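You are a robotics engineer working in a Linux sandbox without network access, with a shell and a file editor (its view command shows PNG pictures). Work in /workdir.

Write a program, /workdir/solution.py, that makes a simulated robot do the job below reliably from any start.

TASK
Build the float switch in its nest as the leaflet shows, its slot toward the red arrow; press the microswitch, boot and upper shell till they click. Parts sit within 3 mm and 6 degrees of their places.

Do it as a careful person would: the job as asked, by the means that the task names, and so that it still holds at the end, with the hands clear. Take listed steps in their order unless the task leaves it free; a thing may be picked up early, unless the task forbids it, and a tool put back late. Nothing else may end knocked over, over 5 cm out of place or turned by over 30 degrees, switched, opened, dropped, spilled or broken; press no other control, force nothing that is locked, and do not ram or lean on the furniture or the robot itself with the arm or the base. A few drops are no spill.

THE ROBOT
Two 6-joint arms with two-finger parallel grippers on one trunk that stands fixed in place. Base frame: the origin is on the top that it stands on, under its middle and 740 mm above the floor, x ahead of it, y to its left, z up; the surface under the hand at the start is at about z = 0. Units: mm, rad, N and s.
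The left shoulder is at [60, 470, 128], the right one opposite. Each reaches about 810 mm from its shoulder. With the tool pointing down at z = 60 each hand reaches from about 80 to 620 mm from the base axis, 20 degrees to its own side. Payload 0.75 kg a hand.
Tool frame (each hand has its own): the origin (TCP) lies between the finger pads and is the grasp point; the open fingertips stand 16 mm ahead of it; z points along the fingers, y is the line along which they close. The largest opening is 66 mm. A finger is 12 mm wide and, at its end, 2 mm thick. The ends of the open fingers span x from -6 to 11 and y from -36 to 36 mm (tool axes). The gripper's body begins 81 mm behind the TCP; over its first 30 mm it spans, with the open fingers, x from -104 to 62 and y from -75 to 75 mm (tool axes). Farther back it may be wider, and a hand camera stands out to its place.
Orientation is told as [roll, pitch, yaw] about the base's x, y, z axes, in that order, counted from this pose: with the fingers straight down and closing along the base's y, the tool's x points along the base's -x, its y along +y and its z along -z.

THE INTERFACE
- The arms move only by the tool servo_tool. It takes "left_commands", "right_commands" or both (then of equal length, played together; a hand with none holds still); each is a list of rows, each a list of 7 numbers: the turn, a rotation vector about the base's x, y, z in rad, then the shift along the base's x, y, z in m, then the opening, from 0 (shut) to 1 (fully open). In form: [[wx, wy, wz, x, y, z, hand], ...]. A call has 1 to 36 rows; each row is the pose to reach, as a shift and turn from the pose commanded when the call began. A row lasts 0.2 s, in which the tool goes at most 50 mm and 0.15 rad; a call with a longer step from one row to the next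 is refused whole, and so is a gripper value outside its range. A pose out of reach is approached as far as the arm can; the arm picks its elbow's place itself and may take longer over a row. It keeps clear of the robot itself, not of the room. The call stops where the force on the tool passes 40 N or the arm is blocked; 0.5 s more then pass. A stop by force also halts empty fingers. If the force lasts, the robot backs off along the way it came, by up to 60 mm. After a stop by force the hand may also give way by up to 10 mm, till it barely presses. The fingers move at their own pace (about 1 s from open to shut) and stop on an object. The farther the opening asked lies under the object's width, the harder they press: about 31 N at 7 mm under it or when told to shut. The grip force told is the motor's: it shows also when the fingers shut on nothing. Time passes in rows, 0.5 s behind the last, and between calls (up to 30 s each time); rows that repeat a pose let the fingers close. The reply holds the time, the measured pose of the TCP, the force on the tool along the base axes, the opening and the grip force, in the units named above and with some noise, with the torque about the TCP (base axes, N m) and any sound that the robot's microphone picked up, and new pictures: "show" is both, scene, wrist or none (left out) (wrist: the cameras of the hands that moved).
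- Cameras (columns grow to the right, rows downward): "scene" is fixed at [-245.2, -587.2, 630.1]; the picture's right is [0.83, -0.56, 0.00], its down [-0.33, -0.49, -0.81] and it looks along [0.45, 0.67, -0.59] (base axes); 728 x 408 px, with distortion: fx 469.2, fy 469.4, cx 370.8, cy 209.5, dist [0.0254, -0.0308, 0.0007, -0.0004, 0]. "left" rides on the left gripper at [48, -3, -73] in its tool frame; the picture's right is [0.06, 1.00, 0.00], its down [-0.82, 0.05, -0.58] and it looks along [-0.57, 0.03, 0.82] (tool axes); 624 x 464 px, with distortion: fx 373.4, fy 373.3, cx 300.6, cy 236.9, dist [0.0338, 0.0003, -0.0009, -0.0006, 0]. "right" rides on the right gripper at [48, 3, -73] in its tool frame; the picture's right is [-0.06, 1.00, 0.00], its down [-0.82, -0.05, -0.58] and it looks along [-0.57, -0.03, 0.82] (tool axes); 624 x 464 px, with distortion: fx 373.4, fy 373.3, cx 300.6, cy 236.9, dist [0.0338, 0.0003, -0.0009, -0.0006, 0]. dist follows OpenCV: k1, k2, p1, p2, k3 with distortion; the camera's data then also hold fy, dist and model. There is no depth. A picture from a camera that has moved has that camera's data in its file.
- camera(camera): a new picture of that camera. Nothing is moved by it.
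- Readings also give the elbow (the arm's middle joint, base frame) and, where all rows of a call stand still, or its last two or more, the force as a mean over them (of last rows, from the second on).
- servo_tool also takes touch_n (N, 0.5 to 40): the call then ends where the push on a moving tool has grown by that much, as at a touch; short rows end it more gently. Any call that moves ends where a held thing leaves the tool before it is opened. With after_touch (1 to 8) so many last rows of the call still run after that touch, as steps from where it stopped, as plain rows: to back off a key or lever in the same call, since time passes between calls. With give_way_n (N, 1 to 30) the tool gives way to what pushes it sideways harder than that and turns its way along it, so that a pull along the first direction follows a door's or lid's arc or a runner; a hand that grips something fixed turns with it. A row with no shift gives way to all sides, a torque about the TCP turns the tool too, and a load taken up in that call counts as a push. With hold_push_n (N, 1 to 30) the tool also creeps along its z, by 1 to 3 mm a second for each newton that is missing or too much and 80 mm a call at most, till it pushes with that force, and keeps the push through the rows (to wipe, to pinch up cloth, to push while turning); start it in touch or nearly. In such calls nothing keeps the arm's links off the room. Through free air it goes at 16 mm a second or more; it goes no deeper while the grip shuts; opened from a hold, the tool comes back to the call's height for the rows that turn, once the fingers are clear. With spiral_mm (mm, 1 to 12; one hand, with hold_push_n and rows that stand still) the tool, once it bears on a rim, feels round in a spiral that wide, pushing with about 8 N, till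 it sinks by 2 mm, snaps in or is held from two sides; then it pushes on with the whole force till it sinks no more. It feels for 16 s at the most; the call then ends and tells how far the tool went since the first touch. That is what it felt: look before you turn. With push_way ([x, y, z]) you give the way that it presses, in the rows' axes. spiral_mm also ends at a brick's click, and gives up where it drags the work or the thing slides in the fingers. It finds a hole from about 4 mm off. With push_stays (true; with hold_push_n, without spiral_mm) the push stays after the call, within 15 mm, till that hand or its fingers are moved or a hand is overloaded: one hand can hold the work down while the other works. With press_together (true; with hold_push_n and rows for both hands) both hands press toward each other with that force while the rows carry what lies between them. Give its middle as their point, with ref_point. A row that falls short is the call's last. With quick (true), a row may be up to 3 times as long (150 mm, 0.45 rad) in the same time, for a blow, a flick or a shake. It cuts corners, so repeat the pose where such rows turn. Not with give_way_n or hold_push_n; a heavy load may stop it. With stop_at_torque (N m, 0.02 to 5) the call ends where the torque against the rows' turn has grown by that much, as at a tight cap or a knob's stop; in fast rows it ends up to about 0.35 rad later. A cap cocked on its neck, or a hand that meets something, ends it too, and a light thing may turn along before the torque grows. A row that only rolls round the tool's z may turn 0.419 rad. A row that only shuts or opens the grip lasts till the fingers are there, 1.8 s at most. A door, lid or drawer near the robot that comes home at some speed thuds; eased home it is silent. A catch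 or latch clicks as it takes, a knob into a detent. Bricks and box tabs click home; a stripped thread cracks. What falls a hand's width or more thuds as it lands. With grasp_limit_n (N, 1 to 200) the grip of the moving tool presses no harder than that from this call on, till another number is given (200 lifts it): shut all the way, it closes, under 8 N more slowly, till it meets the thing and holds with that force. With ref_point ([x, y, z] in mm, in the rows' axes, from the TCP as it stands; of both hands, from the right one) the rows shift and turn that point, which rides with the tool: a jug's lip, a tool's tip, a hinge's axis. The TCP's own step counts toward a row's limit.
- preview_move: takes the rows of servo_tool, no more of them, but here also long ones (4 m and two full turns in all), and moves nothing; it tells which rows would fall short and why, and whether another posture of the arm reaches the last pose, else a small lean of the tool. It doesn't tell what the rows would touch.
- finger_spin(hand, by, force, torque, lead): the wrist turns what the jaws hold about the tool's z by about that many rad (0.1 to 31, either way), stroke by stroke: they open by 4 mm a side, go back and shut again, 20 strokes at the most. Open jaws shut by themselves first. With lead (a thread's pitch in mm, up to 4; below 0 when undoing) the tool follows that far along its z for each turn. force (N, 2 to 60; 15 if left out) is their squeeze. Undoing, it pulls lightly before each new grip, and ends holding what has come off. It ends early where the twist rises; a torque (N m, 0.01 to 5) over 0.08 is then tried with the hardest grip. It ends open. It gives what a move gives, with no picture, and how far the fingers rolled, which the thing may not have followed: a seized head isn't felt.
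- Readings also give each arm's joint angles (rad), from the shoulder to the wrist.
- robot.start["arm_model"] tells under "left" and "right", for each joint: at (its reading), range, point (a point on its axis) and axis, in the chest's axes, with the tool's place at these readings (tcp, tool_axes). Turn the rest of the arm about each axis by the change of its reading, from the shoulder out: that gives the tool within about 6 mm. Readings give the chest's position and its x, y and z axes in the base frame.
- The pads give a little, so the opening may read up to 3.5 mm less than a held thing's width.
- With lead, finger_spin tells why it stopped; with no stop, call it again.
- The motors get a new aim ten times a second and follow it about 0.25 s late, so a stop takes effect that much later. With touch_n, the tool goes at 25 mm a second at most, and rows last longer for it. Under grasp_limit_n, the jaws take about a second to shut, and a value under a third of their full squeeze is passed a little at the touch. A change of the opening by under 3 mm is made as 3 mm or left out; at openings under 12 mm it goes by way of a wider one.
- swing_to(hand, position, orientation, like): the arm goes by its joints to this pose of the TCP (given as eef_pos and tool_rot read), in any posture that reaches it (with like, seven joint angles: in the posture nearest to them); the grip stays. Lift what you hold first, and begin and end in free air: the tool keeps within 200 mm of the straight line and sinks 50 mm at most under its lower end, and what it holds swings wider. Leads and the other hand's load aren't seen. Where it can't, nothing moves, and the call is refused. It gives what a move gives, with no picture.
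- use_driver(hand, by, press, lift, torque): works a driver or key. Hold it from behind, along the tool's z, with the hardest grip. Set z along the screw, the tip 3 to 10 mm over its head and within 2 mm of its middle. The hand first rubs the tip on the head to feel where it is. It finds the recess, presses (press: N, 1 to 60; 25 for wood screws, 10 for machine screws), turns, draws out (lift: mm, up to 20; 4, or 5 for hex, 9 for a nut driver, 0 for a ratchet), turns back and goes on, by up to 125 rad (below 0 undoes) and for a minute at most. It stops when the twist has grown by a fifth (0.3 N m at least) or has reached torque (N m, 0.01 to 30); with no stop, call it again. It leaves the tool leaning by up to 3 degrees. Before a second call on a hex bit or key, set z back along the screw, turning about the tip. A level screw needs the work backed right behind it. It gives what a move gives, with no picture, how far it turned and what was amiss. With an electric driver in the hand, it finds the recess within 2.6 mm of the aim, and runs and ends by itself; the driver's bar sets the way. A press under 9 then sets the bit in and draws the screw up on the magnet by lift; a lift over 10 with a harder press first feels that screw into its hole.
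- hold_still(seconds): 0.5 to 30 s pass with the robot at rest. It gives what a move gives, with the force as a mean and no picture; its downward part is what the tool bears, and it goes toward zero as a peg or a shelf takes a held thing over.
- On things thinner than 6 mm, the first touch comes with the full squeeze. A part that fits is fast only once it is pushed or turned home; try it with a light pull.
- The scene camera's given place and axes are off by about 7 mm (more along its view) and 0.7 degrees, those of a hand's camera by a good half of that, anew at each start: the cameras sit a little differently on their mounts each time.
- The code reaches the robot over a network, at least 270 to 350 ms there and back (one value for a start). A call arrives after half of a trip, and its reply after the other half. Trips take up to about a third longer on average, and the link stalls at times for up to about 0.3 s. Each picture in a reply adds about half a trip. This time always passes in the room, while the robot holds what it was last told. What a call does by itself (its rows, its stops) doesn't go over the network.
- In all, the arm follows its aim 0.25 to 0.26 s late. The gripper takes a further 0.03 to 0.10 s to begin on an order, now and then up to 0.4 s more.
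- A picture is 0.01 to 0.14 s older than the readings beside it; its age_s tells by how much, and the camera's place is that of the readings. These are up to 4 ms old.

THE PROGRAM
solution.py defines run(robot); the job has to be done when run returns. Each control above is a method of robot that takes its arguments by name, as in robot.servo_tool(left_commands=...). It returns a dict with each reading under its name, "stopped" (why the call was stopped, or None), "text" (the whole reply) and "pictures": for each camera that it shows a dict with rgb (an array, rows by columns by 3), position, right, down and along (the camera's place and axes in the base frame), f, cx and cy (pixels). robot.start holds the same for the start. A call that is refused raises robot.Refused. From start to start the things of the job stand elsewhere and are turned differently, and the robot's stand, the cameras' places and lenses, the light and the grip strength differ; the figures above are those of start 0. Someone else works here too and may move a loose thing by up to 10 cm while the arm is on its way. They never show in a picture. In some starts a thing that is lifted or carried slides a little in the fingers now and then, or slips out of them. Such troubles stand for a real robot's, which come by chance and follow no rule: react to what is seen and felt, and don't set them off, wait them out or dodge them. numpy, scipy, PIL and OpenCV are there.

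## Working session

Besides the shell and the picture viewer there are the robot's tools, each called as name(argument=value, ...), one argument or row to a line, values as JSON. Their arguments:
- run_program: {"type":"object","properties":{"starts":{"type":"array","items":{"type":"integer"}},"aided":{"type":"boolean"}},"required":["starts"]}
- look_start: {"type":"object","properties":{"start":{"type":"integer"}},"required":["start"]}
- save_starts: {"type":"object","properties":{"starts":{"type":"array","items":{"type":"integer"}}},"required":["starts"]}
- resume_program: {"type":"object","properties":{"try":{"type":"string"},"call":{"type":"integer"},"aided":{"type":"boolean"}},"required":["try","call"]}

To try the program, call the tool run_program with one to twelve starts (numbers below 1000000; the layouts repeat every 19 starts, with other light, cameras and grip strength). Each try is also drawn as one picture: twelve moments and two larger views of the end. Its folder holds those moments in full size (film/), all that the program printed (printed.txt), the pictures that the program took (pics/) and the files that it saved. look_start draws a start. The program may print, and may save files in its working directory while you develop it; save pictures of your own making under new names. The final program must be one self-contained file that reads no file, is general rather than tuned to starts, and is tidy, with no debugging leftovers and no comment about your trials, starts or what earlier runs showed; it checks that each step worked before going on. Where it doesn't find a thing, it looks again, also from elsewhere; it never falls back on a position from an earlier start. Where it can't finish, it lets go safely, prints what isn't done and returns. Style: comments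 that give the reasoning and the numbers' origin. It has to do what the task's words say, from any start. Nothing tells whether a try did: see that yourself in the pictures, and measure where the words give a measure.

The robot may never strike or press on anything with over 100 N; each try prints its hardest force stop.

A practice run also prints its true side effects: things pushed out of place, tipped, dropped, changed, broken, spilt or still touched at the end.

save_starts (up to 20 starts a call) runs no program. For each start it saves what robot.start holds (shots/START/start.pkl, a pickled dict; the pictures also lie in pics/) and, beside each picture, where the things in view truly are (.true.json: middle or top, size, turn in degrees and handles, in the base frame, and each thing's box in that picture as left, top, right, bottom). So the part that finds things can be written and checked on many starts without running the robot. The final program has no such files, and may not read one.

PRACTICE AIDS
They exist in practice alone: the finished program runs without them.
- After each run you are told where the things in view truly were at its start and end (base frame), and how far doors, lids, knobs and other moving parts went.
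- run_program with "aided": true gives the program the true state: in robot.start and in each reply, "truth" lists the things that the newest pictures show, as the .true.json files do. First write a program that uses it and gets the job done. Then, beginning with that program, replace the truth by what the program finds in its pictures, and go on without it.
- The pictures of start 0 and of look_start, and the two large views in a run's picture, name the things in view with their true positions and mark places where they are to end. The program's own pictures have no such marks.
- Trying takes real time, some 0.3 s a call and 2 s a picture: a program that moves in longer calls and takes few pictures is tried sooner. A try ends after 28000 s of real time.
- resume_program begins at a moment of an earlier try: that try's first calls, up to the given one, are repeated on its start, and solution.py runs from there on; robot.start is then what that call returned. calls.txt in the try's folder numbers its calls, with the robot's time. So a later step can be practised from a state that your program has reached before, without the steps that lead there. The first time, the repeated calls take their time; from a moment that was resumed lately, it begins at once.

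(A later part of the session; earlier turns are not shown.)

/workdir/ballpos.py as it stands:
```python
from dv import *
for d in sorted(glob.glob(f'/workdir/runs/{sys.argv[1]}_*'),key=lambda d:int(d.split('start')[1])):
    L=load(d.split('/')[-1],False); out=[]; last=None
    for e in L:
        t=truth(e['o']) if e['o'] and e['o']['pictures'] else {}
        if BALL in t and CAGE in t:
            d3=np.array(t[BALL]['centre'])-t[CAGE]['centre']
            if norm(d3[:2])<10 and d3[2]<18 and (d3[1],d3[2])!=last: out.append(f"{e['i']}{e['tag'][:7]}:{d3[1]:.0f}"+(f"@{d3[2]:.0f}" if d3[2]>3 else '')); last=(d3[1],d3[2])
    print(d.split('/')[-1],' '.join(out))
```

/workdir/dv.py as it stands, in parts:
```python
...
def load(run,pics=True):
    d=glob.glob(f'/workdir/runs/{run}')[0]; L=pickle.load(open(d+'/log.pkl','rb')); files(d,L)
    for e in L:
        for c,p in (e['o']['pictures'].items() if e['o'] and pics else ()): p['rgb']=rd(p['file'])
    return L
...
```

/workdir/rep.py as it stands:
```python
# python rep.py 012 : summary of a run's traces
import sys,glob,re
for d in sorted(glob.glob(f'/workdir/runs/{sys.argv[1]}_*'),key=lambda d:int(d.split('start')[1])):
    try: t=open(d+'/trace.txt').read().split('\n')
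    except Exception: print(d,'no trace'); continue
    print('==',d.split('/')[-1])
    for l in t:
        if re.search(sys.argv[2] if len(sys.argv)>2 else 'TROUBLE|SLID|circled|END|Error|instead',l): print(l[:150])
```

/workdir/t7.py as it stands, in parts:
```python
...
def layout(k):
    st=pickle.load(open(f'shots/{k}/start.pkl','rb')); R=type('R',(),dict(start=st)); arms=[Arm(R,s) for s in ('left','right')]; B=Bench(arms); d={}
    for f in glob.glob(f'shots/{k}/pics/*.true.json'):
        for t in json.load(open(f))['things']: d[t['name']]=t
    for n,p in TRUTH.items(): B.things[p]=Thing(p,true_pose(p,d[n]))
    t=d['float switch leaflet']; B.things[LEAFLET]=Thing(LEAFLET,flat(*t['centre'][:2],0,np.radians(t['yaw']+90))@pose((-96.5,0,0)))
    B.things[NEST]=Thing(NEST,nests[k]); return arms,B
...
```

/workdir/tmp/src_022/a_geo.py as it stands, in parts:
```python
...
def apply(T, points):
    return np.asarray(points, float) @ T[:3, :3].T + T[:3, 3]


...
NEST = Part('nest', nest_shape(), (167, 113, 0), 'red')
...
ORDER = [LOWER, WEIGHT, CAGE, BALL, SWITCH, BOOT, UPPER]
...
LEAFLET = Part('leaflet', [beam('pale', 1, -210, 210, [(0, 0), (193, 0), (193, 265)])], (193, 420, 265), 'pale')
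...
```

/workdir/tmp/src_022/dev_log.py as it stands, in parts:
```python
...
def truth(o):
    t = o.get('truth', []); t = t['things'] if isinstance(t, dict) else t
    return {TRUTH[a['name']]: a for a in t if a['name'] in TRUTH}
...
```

run_program(
  starts=[47,48,49,50,51,52,53,54,55,56,57,58],
  aided=true,
)

```text
start 47: the program ran to its end; ended at 656 s after 204 calls; force stops 0; side effects: none; picture: runs/022_start47/film.png
truly, at the start (base frame, mm): lower float shell middle [145.0, 45.0, 8.0], turned -118.0 degrees; ballast weight middle [376.0, 31.0, 12.0], turned -86.0 degrees; ball cage middle [214.0, 262.0, 11.0], turned 88.0 degrees; steel ball middle [300.0, 192.0, 10.0], turned -111.0 degrees; microswitch middle [346.0, 191.0, 6.0], turned 77.0 degrees; cable boot middle [99.0, -68.0, 11.0], turned 42.0 degrees; upper float shell middle [184.0, -235.0, 16.0], turned 151.0 degrees; float switch leaflet middle [587.0, -62.0, 133.0], turned -96.0 degrees
truly, at the end (base frame, mm): lower float shell middle [291.0, 20.0, 16.0], turned -90.0 degrees; ballast weight middle [291.0, 59.0, 24.0], turned 90.0 degrees; ball cage middle [291.0, 27.0, 23.0], turned -90.0 degrees; steel ball middle [290.0, 27.0, 25.0], turned 159.0 degrees; microswitch middle [291.0, -2.0, 22.0], turned -90.0 degrees; cable boot middle [291.0, -30.0, 23.0], turned -90.0 degrees; upper float shell middle [291.0, 20.0, 33.0], turned -90.0 degrees
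Trying again: the weight lies elsewhere than was thought.
The float switch is built.
 204 END cpu 112 clock 655.7 pics 125

start 48: the program ran to its end; ended at 616 s after 183 calls; force stops 0; side effects: none; picture: runs/022_start48/film.png
truly, at the start (base frame, mm): lower float shell middle [207.0, 284.0, 8.0], turned -179.0 degrees; ballast weight middle [267.0, 185.0, 12.0], turned -66.0 degrees; ball cage middle [346.0, 153.0, 11.0], turned 79.0 degrees; steel ball middle [388.0, 37.0, 10.0], turned 15.0 degrees; microswitch middle [287.0, -148.0, 6.0], turned 18.0 degrees; cable boot middle [250.0, -235.0, 11.0], turned 112.0 degrees; upper float shell middle [360.0, -155.0, 16.0], turned -84.0 degrees; float switch leaflet middle [532.0, -81.0, 133.0], turned -93.0 degrees
truly, at the end (base frame, mm): lower float shell middle [291.0, 21.0, 16.0], turned -90.0 degrees; ballast weight middle [291.0, 59.0, 24.0], turned -90.0 degrees; ball cage middle [290.0, 28.0, 23.0], turned -90.0 degrees; steel ball middle [291.0, 27.0, 25.0], turned 105.0 degrees; microswitch middle [291.0, -2.0, 22.0], turned -90.0 degrees; cable boot middle [291.0, -29.0, 23.0], turned -90.0 degrees; upper float shell middle [291.0, 21.0, 33.0], turned -90.0 degrees; float switch leaflet middle [532.0, -81.0, 133.0], turned -93.0 degrees
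The float switch is built.
 183 END cpu 134 clock 615.3 pics 111

start 49: the program ran to its end; ended at 673 s after 210 calls; force stops 0; side effects: none; picture: runs/022_start49/film.png
truly, at the start (base frame, mm): lower float shell middle [340.0, -69.0, 8.0], turned 88.0 degrees; ballast weight middle [198.0, 7.0, 12.0], turned 65.0 degrees; ball cage middle [271.0, 161.0, 11.0], turned -5.0 degrees; steel ball middle [255.0, -90.0, 18.0], turned -41.0 degrees; microswitch middle [145.0, -157.0, 6.0], turned 176.0 degrees; cable boot middle [230.0, -302.0, 11.0], turned -107.0 degrees; upper float shell middle [10.0, -135.0, 16.0], turned -96.0 degrees; float switch leaflet middle [534.0, -91.0, 133.0], turned -100.0 degrees
truly, at the end (base frame, mm): lower float shell middle [240.0, -129.0, 16.0], turned -90.0 degrees; ballast weight middle [240.0, -90.0, 24.0], turned 90.0 degrees; ball cage middle [240.0, -123.0, 23.0], turned 90.0 degrees; steel ball middle [241.0, -123.0, 25.0], turned 49.0 degrees; microswitch middle [240.0, -152.0, 22.0], turned -90.0 degrees; cable boot middle [240.0, -179.0, 23.0], turned -90.0 degrees; upper float shell middle [240.0, -129.0, 33.0], turned -90.0 degrees; float switch leaflet middle [534.0, -91.0, 133.0], turned -100.0 degrees
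The float switch is built.
 210 END cpu 107 clock 672.5 pics 122

start 50: the program ran to its end; ended at 727 s after 235 calls; force stops 0; side effects: none; picture: runs/022_start50/film.png
truly, at the start (base frame, mm): lower float shell middle [282.0, 369.0, 8.0], turned -102.0 degrees; ballast weight middle [367.0, 237.0, 12.0], turned 157.0 degrees; ball cage middle [384.0, -17.0, 11.0], turned -72.0 degrees; steel ball middle [400.0, 305.0, 10.0], turned 92.0 degrees; microswitch middle [214.0, 31.0, 6.0], turned -135.0 degrees; cable boot middle [189.0, -27.0, 11.0], turned -143.0 degrees; upper float shell middle [195.0, -125.0, 16.0], turned -69.0 degrees; float switch leaflet middle [585.0, 138.0, 133.0], turned -96.0 degrees
truly, at the end (base frame, mm): lower float shell middle [290.0, 70.0, 16.0], turned -90.0 degrees; ballast weight middle [290.0, 109.0, 24.0], turned 90.0 degrees; ball cage middle [291.0, 77.0, 23.0], turned -90.0 degrees; steel ball middle [292.0, 77.0, 25.0], turned 4.0 degrees; microswitch middle [290.0, 48.0, 22.0], turned -90.0 degrees; cable boot middle [290.0, 20.0, 23.0], turned -90.0 degrees; upper float shell middle [290.0, 70.0, 33.0], turned -90.0 degrees; float switch leaflet middle [585.0, 138.0, 133.0], turned -96.0 degrees
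Trying again: the left arm stopped short: stopped in row 5 (left hand): the held thing left the tool; the commanded pose is now the measured one.
Trying again: the right arm stopped short: stopped in row 8 (right hand): the held thing left the tool; the commanded pose is now the measured one.
The float switch is built.
 235 END cpu 144 clock 726.9 pics 140

start 51: the program ran to its end; ended at 689 s after 221 calls; force stops 0; side effects: none; picture: runs/022_start51/film.png
truly, at the start (base frame, mm): lower float shell middle [248.0, 84.0, 8.0], turned -90.0 degrees; ballast weight middle [314.0, 61.0, 12.0], turned 101.0 degrees; ball cage middle [87.0, 54.0, 11.0], turned 55.0 degrees; steel ball middle [253.0, 102.0, 14.0], turned 179.0 degrees; microswitch middle [211.0, -194.0, 6.0], turned -108.0 degrees; cable boot middle [266.0, -245.0, 11.0], turned 17.0 degrees; upper float shell middle [115.0, -125.0, 16.0], turned 31.0 degrees; float switch leaflet middle [509.0, -82.0, 133.0], turned -72.0 degrees
truly, at the end (base frame, mm): lower float shell middle [290.0, -80.0, 16.0], turned -90.0 degrees; ball cage middle [289.0, -73.0, 23.0], turned 90.0 degrees; cable boot middle [290.0, -130.0, 23.0], turned -90.0 degrees; upper float shell middle [290.0, -80.0, 33.0], turned -90.0 degrees; float switch leaflet middle [509.0, -82.0, 133.0], turned -72.0 degrees
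The float switch is built.
 221 END cpu 123 clock 688.8 pics 127

start 52: the program ran to its end; ended at 587 s after 193 calls; force stops 0; side effects: none; picture: runs/022_start52/film.png
truly, at the start (base frame, mm): lower float shell middle [264.0, 173.0, 8.0], turned 109.0 degrees; ballast weight middle [388.0, 3.0, 12.0], turned -12.0 degrees; ball cage middle [400.0, -200.0, 11.0], turned 49.0 degrees; steel ball middle [310.0, -255.0, 10.0], turned 37.0 degrees; microswitch middle [227.0, -383.0, 6.0], turned 54.0 degrees; cable boot middle [385.0, -369.0, 11.0], turned -137.0 degrees; upper float shell middle [96.0, -124.0, 16.0], turned 23.0 degrees; float switch leaflet middle [574.0, -166.0, 133.0], turned -95.0 degrees
truly, at the end (base frame, mm): lower float shell middle [291.0, -80.0, 16.0], turned -90.0 degrees; ballast weight middle [291.0, -40.0, 24.0], turned 90.0 degrees; ball cage middle [290.0, -73.0, 23.0], turned 90.0 degrees; steel ball middle [291.0, -73.0, 25.0], turned 127.0 degrees; cable boot middle [291.0, -130.0, 23.0], turned -90.0 degrees; upper float shell middle [291.0, -80.0, 33.0], turned -90.0 degrees; float switch leaflet middle [574.0, -166.0, 133.0], turned -95.0 degrees
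The float switch is built.
 193 END cpu 111 clock 586.9 pics 121

start 53: the program ran to its end; ended at 638 s after 195 calls; force stops 0; side effects: none; picture: runs/022_start53/film.png
truly, at the start (base frame, mm): lower float shell middle [182.0, 200.0, 8.0], turned 89.0 degrees; ballast weight middle [324.0, 132.0, 12.0], turned -50.0 degrees; ball cage middle [169.0, 82.0, 11.0], turned -36.0 degrees; steel ball middle [291.0, 56.0, 18.0], turned 118.0 degrees; microswitch middle [408.0, 92.0, 6.0], turned 127.0 degrees; cable boot middle [212.0, -176.0, 11.0], turned -89.0 degrees; upper float shell middle [323.0, -158.0, 16.0], turned -114.0 degrees; float switch leaflet middle [572.0, 74.0, 133.0], turned -89.0 degrees
truly, at the end (base frame, mm): lower float shell middle [290.0, 21.0, 16.0], turned -90.0 degrees; ballast weight middle [289.0, 60.0, 24.0], turned -90.0 degrees; ball cage middle [290.0, 27.0, 23.0], turned -90.0 degrees; steel ball middle [290.0, 27.0, 25.0], turned -152.0 degrees; microswitch middle [290.0, -2.0, 22.0], turned -90.0 degrees; cable boot middle [290.0, -29.0, 23.0], turned -90.0 degrees; upper float shell middle [290.0, 21.0, 33.0], turned -90.0 degrees
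The float switch is built.
 195 END cpu 123 clock 637.9 pics 121

start 54: the program ran to its end; ended at 632 s after 196 calls; force stops 0; side effects: none; picture: runs/022_start54/film.png
truly, at the start (base frame, mm): lower float shell middle [250.0, 221.0, 8.0], turned -29.0 degrees; ballast weight middle [276.0, 306.0, 12.0], turned -81.0 degrees; ball cage middle [197.0, 18.0, 11.0], turned 86.0 degrees; steel ball middle [292.0, 197.0, 22.0], turned 171.0 degrees; microswitch middle [311.0, -116.0, 6.0], turned -88.0 degrees; cable boot middle [297.0, -308.0, 11.0], turned -102.0 degrees; upper float shell middle [202.0, -93.0, 16.0], turned 150.0 degrees; float switch leaflet middle [453.0, 147.0, 133.0], turned -91.0 degrees
truly, at the end (base frame, mm): lower float shell middle [290.0, 20.0, 16.0], turned -90.0 degrees; ballast weight middle [291.0, 59.0, 24.0], turned 90.0 degrees; ball cage middle [290.0, 27.0, 23.0], turned 90.0 degrees; steel ball middle [290.0, 28.0, 25.0], turned -101.0 degrees; microswitch middle [290.0, -2.0, 22.0], turned -90.0 degrees; cable boot middle [290.0, -30.0, 23.0], turned -91.0 degrees; upper float shell middle [290.0, 20.0, 33.0], turned -90.0 degrees; float switch leaflet middle [453.0, 147.0, 133.0], turned -91.0 degrees
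Trying again: the left arm stopped short: stopped in row 16 (left hand): the held thing left the tool; the commanded pose is now the measured one.
The float switch is built.
 196 END cpu 128 clock 631.7 pics 119

start 55: the program ran to its end; ended at 656 s after 208 calls; force stops 0; side effects: none; picture: runs/022_start55/film.png
truly, at the start (base frame, mm): lower float shell middle [213.0, 216.0, 8.0], turned 12.0 degrees; ballast weight middle [89.0, 114.0, 12.0], turned 152.0 degrees; ball cage middle [303.0, -188.0, 11.0], turned -96.0 degrees; steel ball middle [51.0, 239.0, 10.0], turned -28.0 degrees; microswitch middle [366.0, 88.0, 6.0], turned -5.0 degrees; cable boot middle [403.0, -308.0, 11.0], turned 135.0 degrees; upper float shell middle [147.0, -100.0, 16.0], turned -48.0 degrees; float switch leaflet middle [544.0, -7.0, 133.0], turned -102.0 degrees
truly, at the end (base frame, mm): lower float shell middle [240.0, 20.0, 16.0], turned -90.0 degrees; ballast weight middle [239.0, 58.0, 24.0], turned 90.0 degrees; ball cage middle [239.0, 26.0, 23.0], turned -90.0 degrees; steel ball middle [239.0, 26.0, 25.0], turned -147.0 degrees; microswitch middle [240.0, -3.0, 22.0], turned -90.0 degrees; cable boot middle [240.0, -30.0, 23.0], turned -90.0 degrees; upper float shell middle [240.0, 20.0, 33.0], turned -90.0 degrees
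The float switch is built.
 208 END cpu 108 clock 656.3 pics 123

start 56: the program ran to its end; ended at 712 s after 215 calls; force stops 0; side effects: none; picture: runs/022_start56/film.png
truly, at the start (base frame, mm): lower float shell middle [219.0, 170.0, 8.0], turned -172.0 degrees; ballast weight middle [404.0, 231.0, 12.0], turned -7.0 degrees; ball cage middle [197.0, 0.0, 11.0], turned 178.0 degrees; steel ball middle [240.0, 102.0, 10.0], turned -131.0 degrees; microswitch middle [407.0, 23.0, 6.0], turned -178.0 degrees; cable boot middle [254.0, -131.0, 11.0], turned 170.0 degrees; upper float shell middle [168.0, -97.0, 16.0], turned -69.0 degrees; float switch leaflet middle [565.0, 43.0, 133.0], turned -90.0 degrees
truly, at the end (base frame, mm): lower float shell middle [290.0, -30.0, 16.0], turned -90.0 degrees; ballast weight middle [291.0, 9.0, 24.0], turned 90.0 degrees; ball cage middle [290.0, -23.0, 23.0], turned -90.0 degrees; steel ball middle [291.0, -25.0, 25.0], turned -39.0 degrees; microswitch middle [290.0, -52.0, 22.0], turned -90.0 degrees; cable boot middle [290.0, -80.0, 23.0], turned -90.0 degrees; upper float shell middle [290.0, -30.0, 33.0], turned -90.0 degrees
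Trying again: the cage is not to be seen where it was.
The float switch is built.
 215 END cpu 124 clock 711.5 pics 128

start 57: the program ran to its end; ended at 649 s after 209 calls; force stops 0; side effects: none; picture: runs/022_start57/film.png
truly, at the start (base frame, mm): lower float shell middle [295.0, 298.0, 8.0], turned 148.0 degrees; ballast weight middle [144.0, 75.0, 12.0], turned -133.0 degrees; ball cage middle [314.0, 195.0, 11.0], turned 143.0 degrees; steel ball middle [375.0, 87.0, 10.0], turned 2.0 degrees; microswitch middle [116.0, -96.0, 6.0], turned -163.0 degrees; cable boot middle [152.0, -3.0, 11.0], turned -58.0 degrees; upper float shell middle [128.0, -251.0, 16.0], turned -153.0 degrees; float switch leaflet middle [545.0, 31.0, 133.0], turned -92.0 degrees
truly, at the end (base frame, mm): lower float shell middle [240.0, 21.0, 16.0], turned -90.0 degrees; ballast weight middle [240.0, 59.0, 24.0], turned 90.0 degrees; ball cage middle [240.0, 27.0, 23.0], turned 90.0 degrees; steel ball middle [240.0, 27.0, 25.0], turned 92.0 degrees; microswitch middle [240.0, -2.0, 22.0], turned -90.0 degrees; cable boot middle [240.0, -29.0, 23.0], turned -90.0 degrees; upper float shell middle [240.0, 21.0, 33.0], turned -90.0 degrees
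The float switch is built.
 209 END cpu 104 clock 648.6 pics 126

start 58: the program ran to its end; ended at 674 s after 212 calls; force stops 0; side effects: none; picture: runs/022_start58/film.png
truly, at the start (base frame, mm): lower float shell middle [175.0, 84.0, 8.0], turned 126.0 degrees; ballast weight middle [378.0, -30.0, 12.0], turned -66.0 degrees; ball cage middle [406.0, -93.0, 11.0], turned -73.0 degrees; steel ball middle [271.0, 194.0, 10.0], turned -48.0 degrees; microswitch middle [331.0, -82.0, 6.0], turned -173.0 degrees; cable boot middle [385.0, -174.0, 11.0], turned -142.0 degrees; upper float shell middle [187.0, -126.0, 16.0], turned 168.0 degrees; float switch leaflet middle [551.0, 114.0, 133.0], turned -87.0 degrees
truly, at the end (base frame, mm): lower float shell middle [290.0, 21.0, 16.0], turned -90.0 degrees; ballast weight middle [290.0, 59.0, 24.0], turned -90.0 degrees; ball cage middle [290.0, 27.0, 23.0], turned -90.0 degrees; steel ball middle [290.0, 27.0, 25.0], turned -138.0 degrees; microswitch middle [290.0, -2.0, 22.0], turned -90.0 degrees; cable boot middle [290.0, -29.0, 23.0], turned -90.0 degrees; upper float shell middle [290.0, 21.0, 33.0], turned -90.0 degrees; float switch leaflet middle [551.0, 114.0, 133.0], turned -87.0 degrees
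Trying again: the weight is not to be seen where it was.
The float switch is built.
 212 END cpu 127 clock 674.2 pics 125
```

```bash
cd /workdir; python ev.py 022 | grep -v '^$'; python ballpos.py 022; python rep.py 022 'TROUBLE|SLID|circled|Error|roll' | cut -c1-140; python - <<E
from dv import *
for r in ('022_start51','022_start52'):
    L=load(r,False); last={}
    for e in L:
        if e['o'] and e['o']['pictures']:
            for p,a in truth(e['o']).items(): last[p.name]=(e['i'],a['centre'],a['yaw'],a['tilt'])
    print(r,last)
E
```

```text
== 022_start47
68 t254 [pick weight] moved weight [376.  31.  12.] -> [383. -67.  12.] tilt 0
== 022_start48
== 022_start49
192 t622 [find upper shell] moved upper shell [  10. -135.   16.] -> [ 147. -287.   16.] tilt 0
== 022_start50
63 t232 [in weight] STOP stopped in row 5 (left hand): the held thing left the tool; the comman
205 t634 [pick upper shell] STOP stopped in row 8 (right hand): the held thing left the tool; the comma
== 022_start51
== 022_start52
== 022_start53
== 022_start54
57 t227 [in lower shell] STOP stopped in row 16 (left hand): the held thing left the tool; the comma
74 t277 [in lower shell] slide lower shell [-0.3 -0.   4.8] tilt 1 open 50.2
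== 022_start55
== 022_start56
77 t280 [pick cage] moved cage [197.   0.  11.] -> [157.  63.  11.] tilt 0
== 022_start57
== 022_start58
60 t228 [pick weight] moved weight [378. -30.  12.] -> [418.  16.  12.] tilt 0
022_start47 116in ball:1@11 118in ball:1 148in micr:0 184in boot:1 203in uppe:0
022_start48 94in ball:0@11 95in ball:-1@10 96in ball:0@10 97in ball:-1@11 99in ball:-1 143in micr:0 161in boot:-2 182in uppe:-1
022_start49 120in ball:1@9 122in ball:1 183in boot:0
022_start50 125in ball:1@9 127in ball:1 197in boot:0
022_start51 119in ball:2@11 121in ball:2 164in micr:3 183in boot:2 202check b:0
022_start52 100in ball:0@10 102in ball:1@9 103in ball:0@8 105in ball:0 138in micr:1 157in boot:0
022_start53 108in ball:-1@9 109in ball:1@8 111in ball:0 171in boot:-1 194in uppe:0
022_start54 121in ball:-1@10 123in ball:-1 152in micr:-2 176check b:0 195in uppe:1
022_start55 121in ball:-1@9 123in ball:0 188in boot:-1 207in uppe:0
022_start56 122in ball:0@8 123in ball:0@9 124in ball:-1@10 126in ball:-1 188in boot:-2
022_start57 106in ball:1@11 107in ball:-1@11 108in ball:1@10 109in ball:0@10 111in ball:0
022_start58 117in ball:-1@10 119in ball:-2 193check b:0
== 022_start47
  68 TROUBLE the weight lies elsewhere than was thought
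 178    circled [-0.1 -0.   0.1  0.4  1.4  1.9] [4.7 7.6 0.3] 
== 022_start48
 137    circled [-0.1  0.1  0.3  0.6  0.5  1.4] [-1.2 -2.5 -1.6] 
== 022_start49
== 022_start50
  63 TROUBLE the left arm stopped short: stopped in row 5 (left hand): the held thing left the tool; the commanded pose is now the measured 
 188    circled [-0.  -0.1 -0.2  2.   0.6  6.4] [ 3.9 -8.3  0.7] 
 190    circled [ 0.2  0.1 -0.2  0.4  0.5  1.6] [ 4.2 -8.1  0.3] 
 205 TROUBLE the right arm stopped short: stopped in row 8 (right hand): the held thing left the tool; the commanded pose is now the measure
 225    circled [0.2 0.  0.1 0.9 0.7 4.3] [ 9.2 19.9  5.2] 
 227    circled [-0.2  0.4 -0.1  0.6  1.7  2.2] [0.7 2.2 2.9] 
== 022_start51
 199    roll [ 0.1 -0.   0.   0.4  0.3  2.2] [-0.5 -0.5  1.4]
 200    roll [ 0.2 -0.4  0.   0.7  1.3  2.3] [2.9 5.5 0.8]
 201    roll [-0.1  0.1  0.   0.2 -0.4  0.3] [-2.5 -3.7 -2.6]
== 022_start52
 132    circled [ 0.  -0.1 -0.1  0.7  0.5  1.8] [-1.4 -1.7 -1.8] 
== 022_start53
== 022_start54
  57 TROUBLE the left arm stopped short: stopped in row 16 (left hand): the held thing left the tool; the commanded pose is now the measured
  74     load 0.77 0.77 [ 0.1  0.4  0.9 -0.3 -0.   4.9] [ 0.1  0.4  0.7 -0.3 -0.   4.9] SLID
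 173    roll [-0.1 -0.   0.1 -0.1 -0.2  3. ] [-3.6  8.2 -2.4]
 174    roll [-0.2 -0.2 -0.1  0.2  0.9  3.1] [-3.6  9.9 -3.1]
 175    roll [ 0.  -0.  -0.  -0.5 -0.4  0.7] [ 2.1 -3.6 -2.3]
== 022_start55
== 022_start56
  77 TROUBLE the cage is not to be seen where it was
 109    circled [-0.2  0.1 -0.1  0.8  0.2  2.8] [ 5.1 -9.8  0.5] 
 193    roll [-0.2  0.1 -0.  -0.2 -1.4  2.6] [-3.3  6.4 -1.4]
 194    roll [-0.3 -0.   0.1 -0.1 -1.   2.6] [ 3.8 -8.9  2.5]
 195    roll [-0.2 -0.2 -0.   0.5 -0.5  1.7] [ 3.1 -5.4  0.6]
== 022_start57
 195     load 0.95 0.76 [-0.1 -0.   0.4  0.3  0.  11.6] [-0.1 -0.   0.3  0.3  0.  11.6] SLID
 196     load 0.94 0.75 [-0.2 -0.1  0.4  0.3  0.1 11.8] [-0.1 -0.1  0.3  0.3  0.1 11.8] SLID
 197     load 0.94 0.75 [-0.3 -0.1  0.4  0.3  0.1 11.7] [-0.2 -0.1  0.3  0.3  0.1 11.7] SLID
 198     load 0.92 0.75 [-0.2 -0.1  0.4  0.3  0.1 11.7] [-0.1 -0.1  0.3  0.3  0.1 11.7] SLID
 199     load 0.95 0.75 [-0.2 -0.2  0.4  0.2  0.1 11.7] [-0.1 -0.2  0.3  0.3  0.1 11.7] SLID
 200     load 0.94 0.75 [-0.2 -0.1  0.4  0.3  0.1 11.7] [-0.1 -0.1  0.3  0.3  0.1 11.7] SLID
 201     load 0.95 0.75 [-0.2 -0.2  0.4  0.3  0.1 11.7] [-0.1 -0.2  0.3  0.3  0.1 11.7] SLID
== 022_start58
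  60 TROUBLE the weight is not to be seen where it was
 157    circled [-0.1  0.1  0.1  0.2  0.9  1.8] [ 1.2  2.1 -0.9] 
 178    circled [-0.3  0.   0.1  0.3  0.2  2.2] [2.1 3.  3.1] 
 190    roll [-0.2 -0.1 -0.   0.4  0.5  2.1] [-0.5  2.2  0.4]
 191    roll [-0.4 -0.   0.1  0.5 -1.5  2.2] [ 4.1 -9.   1.1]
 192    roll [-0.4 -0.1  0.1 -0.4 -0.3  2.6] [-3.3  4.3 -3.4]
022_start51 {'lower shell': (220, [290.0, -80.0, 16.0], -90.0, 0), 'weight': (220, [289.0, -42.0, 24.0], 90.0, 0), 'cage': (220, [289.0, -73.0, 23.0], 90.0, 0), 'ball': (220, [289.0, -73.0, 25.0], 75.0, 73), 'microswitch': (220, [290.0, -103.0, 22.0], -90.0, 0), 'boot': (220, [290.0, -130.0, 23.0], -90.0, 0), 'upper shell': (220, [290.0, -80.0, 33.0], -90.0, 0)}
022_start52 {'lower shell': (192, [291.0, -80.0, 16.0], -90.0, 0), 'weight': (192, [291.0, -40.0, 24.0], 90.0, 0), 'cage': (192, [290.0, -73.0, 23.0], 90.0, 0), 'ball': (192, [291.0, -73.0, 25.0], 127.0, 6), 'microswitch': (192, [291.0, -102.0, 22.0], -90.0, 0), 'boot': (192, [291.0, -130.0, 23.0], -90.0, 0), 'upper shell': (192, [291.0, -80.0, 33.0], -90.0, 0)}
```

View /workdir/runs/022_start51/film.png

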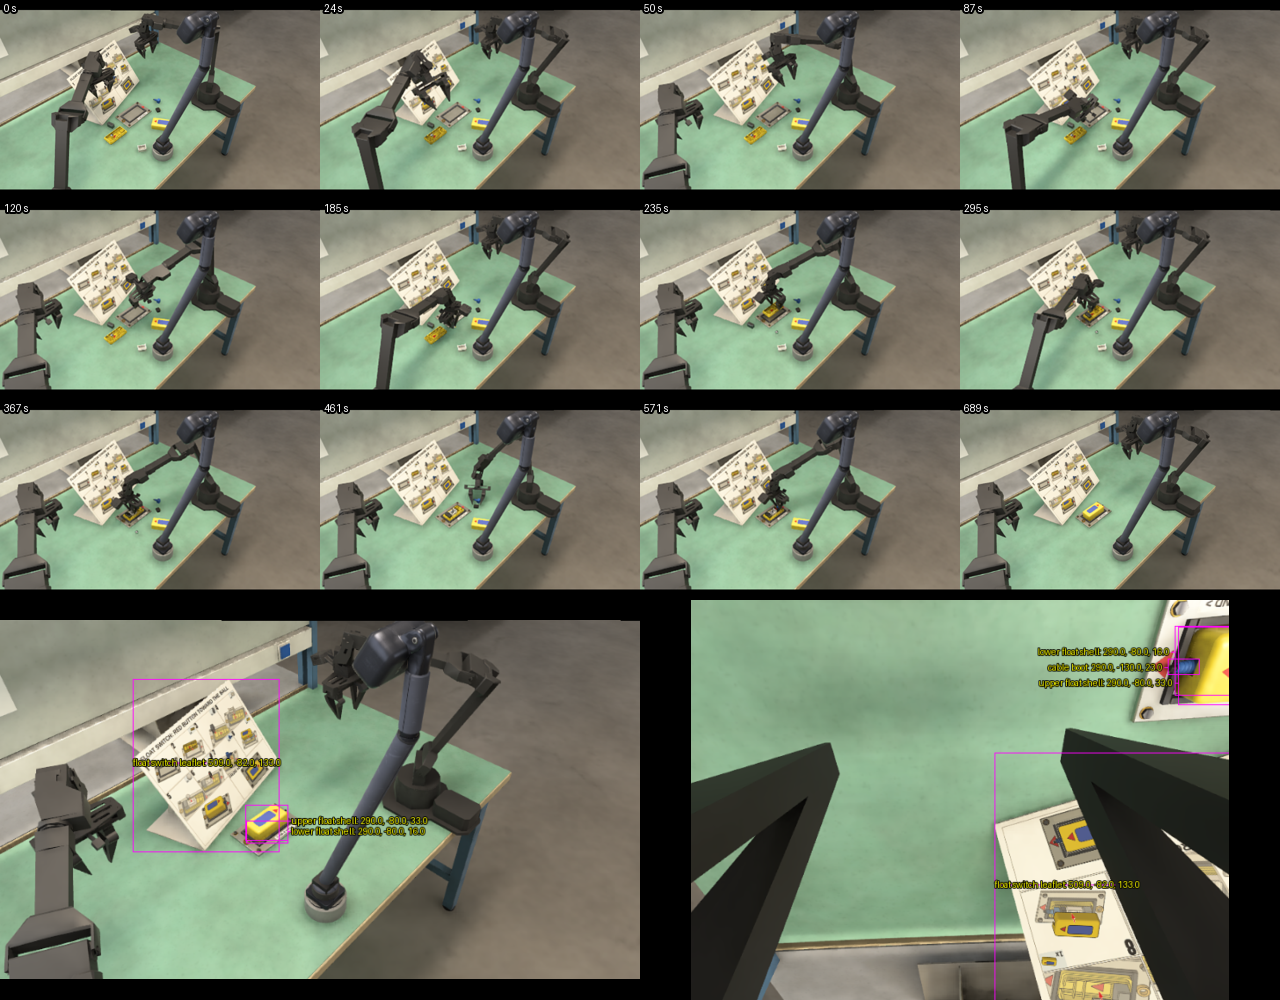

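```bash
cd /workdir && python - <<E
from t7 import *
rows=[]
for k in range(19):
    arms,B=layout(k); N=B.things[NEST].pose
    P={p:apply(B.things[p].pose,p.middle) for p in ORDER}
    gaps={}
    for p in ORDER:
        a=apply(B.things[p].pose,p.skin)[:,:2]
        g=[(cKDTree(apply(t.pose,o.skin)[:,:2][apply(t.pose,o.skin)[:,2]<40]).query(a)[0].min(),o.name[:3]) for o,t in B.things.items() if o is not p]
        gaps[p]=min(g)
    Lf=B.things[LEAFLET].pose
    print('%2d'%k,'nest(%d,%d,%d)'%(*N[:2,3],np.degrees(np.arctan2(N[1,0],N[0,0]))),'leaf(%d,%d,%d)'%(*Lf[:2,3],np.degrees(np.arctan2(Lf[1,0],Lf[0,0]))),' '.join('%s(%d,%d|%d%s)'%(p.name[:2],*P[p][:2],*gaps[p]) for p in ORDER))
    rows.append([P[p][:2] for p in ORDER]+[N[:2,3],Lf[:2,3]])
rows=np.array(rows); print('mean',rows.mean(0).round()); print('min',rows.min(0).round().T); print('max',rows.max(0).round().T)
print('rel to nest', (rows-rows[:,7:8]).mean(0).round().T, (rows-rows[:,7:8]).std(0).round().T, rows.std(0).round().T)
E
```

```text
 0 nest(244,30,-90) leaf(448,34,-2) lo(295,298|32cag) we(144,75|24nes) ca(314,195|32low) ba(375,87|65nes) mi(116,-96|69boo) bo(146,5|20nes) up(128,-251|100mic)
 1 nest(292,74,-90) leaf(454,108,3) lo(175,84|7nes) we(378,-30|21nes) ca(406,-93|38wei) ba(271,194|27nes) mi(331,-82|34wei) bo(392,-167|40cag) up(187,-126|74mic)
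 2 nest(292,12,-90) leaf(501,47,-7) lo(163,131|24nes) we(331,133|23nes) ca(384,-2|13nes) ba(387,108|31nes) mi(203,-174|91nes) bo(325,-82|0nes) up(151,-15|26nes)
 3 nest(296,78,-90) leaf(458,129,-1) lo(186,217|23nes) we(343,218|44nes) ca(292,-98|70nes) ba(390,95|28nes) mi(201,-254|87upp) bo(170,114|58nes) up(129,-140|87mic)
 4 nest(244,80,-90) leaf(366,148,-4) lo(123,303|94nes) we(159,69|9nes) ca(101,14|46wei) ba(112,119|40wei) mi(297,172|0nes) bo(295,-73|24lea) up(136,-179|118cag)
 5 nest(290,-18,-90) leaf(493,-127,12) lo(295,279|106wei) we(374,136|57nes) ca(214,91|10nes) ba(386,7|30nes) mi(338,-135|15nes) bo(168,-52|54nes) up(310,-263|78mic)
 6 nest(246,66,-90) leaf(438,-1,3) lo(348,206|17nes) we(305,331|72low) ca(363,34|21boo) ba(64,123|116nes) mi(101,-39|74nes) bo(374,-22|21cag) up(265,-179|124boo)
 7 nest(298,-84,-90) leaf(475,-153,5) lo(290,196|138wei) we(133,75|42bal) ca(398,-122|19nes) ba(172,18|42wei) mi(309,-178|0nes) bo(348,-278|83mic) up(120,-162|64nes)
 8 nest(242,-84,-90) leaf(391,21,12) lo(42,141|70cag) we(294,206|38lea) ca(186,86|70low) ba(84,14|91cag) mi(310,66|50nes) bo(279,-232|53nes) up(120,-204|44nes)
 9 nest(292,20,-90) leaf(491,-51,-6) lo(145,45|41nes) we(376,31|9nes) ca(214,262|78bal) ba(300,192|21mic) mi(346,191|21bal) bo(91,-74|43low) up(184,-235|114boo)
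10 nest(292,20,-90) leaf(435,-75,-3) lo(207,284|59wei) we(267,185|50cag) ca(346,153|28nes) ba(388,37|30nes) mi(287,-148|25upp) bo(253,-244|61mic) up(360,-155|25mic)
11 nest(242,-126,-90) leaf(438,-74,-10) lo(340,-69|10nes) we(198,7|34nes) ca(271,161|141wei) ba(255,-90|0nes) mi(145,-157|29nes) bo(232,-292|72nes) up(10,-135|92mic)
12 nest(292,74,-90) leaf(489,148,-6) lo(282,369|87wei) we(367,237|47bal) ca(384,-17|16nes) ba(400,305|47wei) mi(214,31|5nes) bo(196,-20|25mic) up(195,-125|29boo)
13 nest(300,-84,-90) leaf(417,-111,18) lo(248,84|0bal) we(314,61|17low) ca(87,54|109low) ba(253,102|0low) mi(211,-194|27nes) bo(256,-247|41mic) up(115,-125|63mic)
14 nest(294,-86,-90) leaf(477,-157,-5) lo(264,173|116nes) we(388,3|25nes) ca(400,-200|43nes) ba(310,-255|73cag) mi(227,-383|120boo) bo(392,-362|55lea) up(96,-124|81nes)
15 nest(298,26,-90) leaf(475,72,1) lo(182,200|40cag) we(324,132|4nes) ca(169,82|40low) ba(291,56|0nes) mi(408,92|35nes) bo(211,-166|57upp) up(323,-158|40nes)
16 nest(294,26,-90) leaf(356,148,-1) lo(250,221|0bal) we(276,306|40low) ca(197,18|25nes) ba(292,197|0low) mi(311,-116|36upp) bo(299,-298|156upp) up(202,-93|19nes)
17 nest(246,28,-90) leaf(449,13,-12) lo(213,216|68nes) we(89,114|81low) ca(303,-188|86lea) ba(51,239|94low) mi(366,88|52nes) bo(410,-315|77lea) up(147,-100|32nes)
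18 nest(294,-36,-90) leaf(468,43,0) lo(219,170|31bal) we(404,231|53lea) ca(197,0|20nes) ba(240,102|31low) mi(407,23|41nes) bo(263,-132|2nes) up(168,-97|17boo)
mean [[ 225.  187.]
 [ 288.  133.]
 [ 275.   23.]
 [ 264.   87.]
 [ 270.  -68.]
 [ 269. -155.]
 [ 176. -151.]
 [ 278.    1.]
 [ 449.    9.]]
min [[  42.   89.   87.   51.  101.   92.   10.  242.  357.]
 [ -69.  -30. -200. -255. -383. -362. -263. -126. -158.]]
max [[348. 404. 406. 400. 408. 410. 360. 300. 501.]
 [369. 331. 262. 305. 191. 114. -15.  80. 149.]]
rel to nest [[ -54.    9.   -3.  -14.   -8.   -9. -102.    0.  171.]
 [ 186.  132.   22.   86.  -69. -156. -152.    0.    8.]] [[ 79.  82. 101. 102.  84.  95.  80.   0.  37.]
 [ 85. 100. 140.  90. 136.  99.  87.   0.  70.]] [[ 76.  95. 100. 114.  90.  89.  84.  23.  40.]
 [101. 100. 122. 121. 146. 128.  58.  64. 101.]]
```

```bash
cd /workdir && cat final.sh && cat mk.sh && grep -n "slides are of up to" -r src && wc -l src/*
```

```text
#!/bin/sh
cd /workdir && cat src/[a-h]_*.py | grep -v -E '^ *(trace|mark)\(' > solution.py && python -m py_compile solution.py && ! grep -n -E '\b(trace|mark)\(|DEG' solution.py
#!/bin/sh
cd /workdir && cat src/[a-h]_*.py src/dev_log.py src/dev_run.py "$@" > solution.py && python -m py_compile solution.py
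src/e_bench.py:310:        # The doubts of a load that has stayed as it was taken, and of one that has slid; slides are of up to 6 mm each.
   333 src/a_geo.py
   241 src/b_pic.py
   210 src/c_arm.py
   109 src/d_scene.py
    47 src/dev_log.py
    36 src/dev_run.py
   333 src/e_bench.py
   233 src/f_plan.py
   312 src/g_hand.py
   215 src/h_job.py
    59 src/x_data.py
  2128 total
```

```bash
cd /workdir && sed -n 300,333p src/e_bench.py && cat ed.py && cat t7.py
```

```text
        trace('    in place', part.name, round(fit.score, 2), step_to(view.camera() @ fit.T, self.home(part)) * DEG)
        return fit.score > sure and apart(view.camera() @ fit.T, self.home(part), 25) < 2.8

    def see_load(self, view):
        """Fit what the hand holds; tells whether it is seen. The jaws centre and square it,
        but it may have slid down and pitched between them."""
        load, camera, to_camera = view.arm.load, view.camera(), inv(view.arm.camera_mount())
        screens = self.screens(view, load.part, camera @ to_camera @ load.pose, 20)
        down, pitching = -camera[2, :3] @ to_camera[:3, :3] * [1, 0, 1], load.part is not BALL
        axes = to_camera @ pose(R=turn([0, np.arctan2(down[0], down[2]), 0]))
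        # The doubts of a load that has stayed as it was taken, and of one that has slid; slides are of up to 6 mm each.
        stayed, slid = (turned_doubt(axes, [0.006, 0.006 + pitch * pitching, 0.006, 0.8, 0.4, slide])
                        for pitch, slide in ((0.01, 1), (0.08, 6)))

        def fit(T, loose):
            edges = EdgeFit(view.picture, load.part.mesh, to_camera @ T, screens)
            return edges.settle(loose, slid, edges.T)
        best = max(fit(load.pose, 0), fit(load.pose, 2), key=lambda edges: edges.score)
        for pitch, slide in product((0, 0.15, -0.15, 0.3, -0.3) if pitching else (0,), (2, 7, 12)):
            if best.score < 0.68:
                other = fit(pose(TIP + down * slide, turn([0, pitch, 0])) @ pose(-TIP) @ load.guess, 5)
                best = other if other.score > best.score + 0.08 else best
        if best.score > 0.5:
            # Weigh what is seen against how it was taken: as having stayed, unless that is 3 doubts less likely.
            (offset, doubt), taken = best.verdict(), to_camera @ load.guess
            step = step_to(best.T, taken) + offset
            surprise = [step @ inv(prior + doubt) @ step for prior in (stayed, slid)]
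            prior = slid if surprise[0] > surprise[1] + 3 ** 2 else stayed
            load.pose = inv(to_camera) @ nudged(taken, prior @ inv(prior + doubt) @ step)
            trace('    load', round(best.score, 2), round(best.share, 2), step_to(inv(to_camera) @ best.T, load.guess) * DEG, step_to(load.pose, load.guess) * DEG, 'SLID' * (prior is slid))
        trace('    load NOT SEEN', round(best.score, 2), round(best.share, 2)) if best.score <= 0.5 else None
        view.screens = [load.part.mesh.front(to_camera @ load.pose)]
        # The ball mirrors the fingers, so its outline may not show; the jaws' opening vouches for it.
        return best.score > 0.5 or load.part is BALL
def sub(name, *pairs):
    f='/workdir/src/'+name+'.py'; s=open(f).read()
    for a,b in zip(pairs[::2],pairs[1::2]):
        assert s.count(a)==1,(s.count(a),a)
        s=s.replace(a,b)
    open(f,'w').write(s)
def between(name,a,b,new):
    f='/workdir/src/'+name+'.py'; s=open(f).read(); assert s.count(a)==1,(s.count(a),a)
    i=s.index(a); j=s.index(b,i+1) if b else len(s)
    open(f,'w').write(s[:i]+new+s[j:])
# planner on all true layouts; nest pose from tmp/nests.pkl
from dv import *
import json
nests=pickle.load(open('tmp/nests.pkl','rb'))
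def true_pose(p,t):
    if p is SWITCH: return flat(*t['centre'][:2],0,np.radians(t['yaw']))@resting_poses(p,False)[0]
    if p is BALL: return flat(*t['centre'][:2],{10:0,18:8,14:4.1,22:12.5}[int(t['centre'][2])])
    T=flat(*t['centre'][:2],0,np.radians(t['yaw']))
    return T@pose((-10,0,0)) if p is BOOT else T
def layout(k):
    st=pickle.load(open(f'shots/{k}/start.pkl','rb')); R=type('R',(),dict(start=st)); arms=[Arm(R,s) for s in ('left','right')]; B=Bench(arms); d={}
    for f in glob.glob(f'shots/{k}/pics/*.true.json'):
        for t in json.load(open(f))['things']: d[t['name']]=t
    for n,p in TRUTH.items(): B.things[p]=Thing(p,true_pose(p,d[n]))
    t=d['float switch leaflet']; B.things[LEAFLET]=Thing(LEAFLET,flat(*t['centre'][:2],0,np.radians(t['yaw']+90))@pose((-96.5,0,0)))
    B.things[NEST]=Thing(NEST,nests[k]); return arms,B
if __name__=='__main__':
  for k in map(int,sys.argv[1:] or range(19)):
    arms,B=layout(k); N=B.things[NEST].pose
    out=[]; t0=time.time()
    for p in [BALL]*bool(B.lies_on(BALL,B.things[BALL].pose))+ORDER:
        away=not out and p is BALL; s=p.name[:4]+':'
        for n in range(4):
            T=B.things[p].pose; m=Planner(B,arms,p).plan(away)
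            if not m: s+=' NONE'; break
            tilt=lambda X:np.degrees(np.arccos(min(1,-X[2,2])))
            s+=' %s%d/%d/%.1f'%(m.arm.side[0],tilt(T@m.grip),m.opening-m.width,m.cost)
            B.things[p]=Thing(p,N@m.goal if m.into_nest else m.goal)
            if m.into_nest or away: break
            s+='>(%d,%d|%d)'%(*m.goal[:2,3],tilt(m.goal@m.grip))
        out.append(s)
    print(k,N[:2,3].round(),'%ds'%(time.time()-t0),' | '.join(out),flush=True)
```

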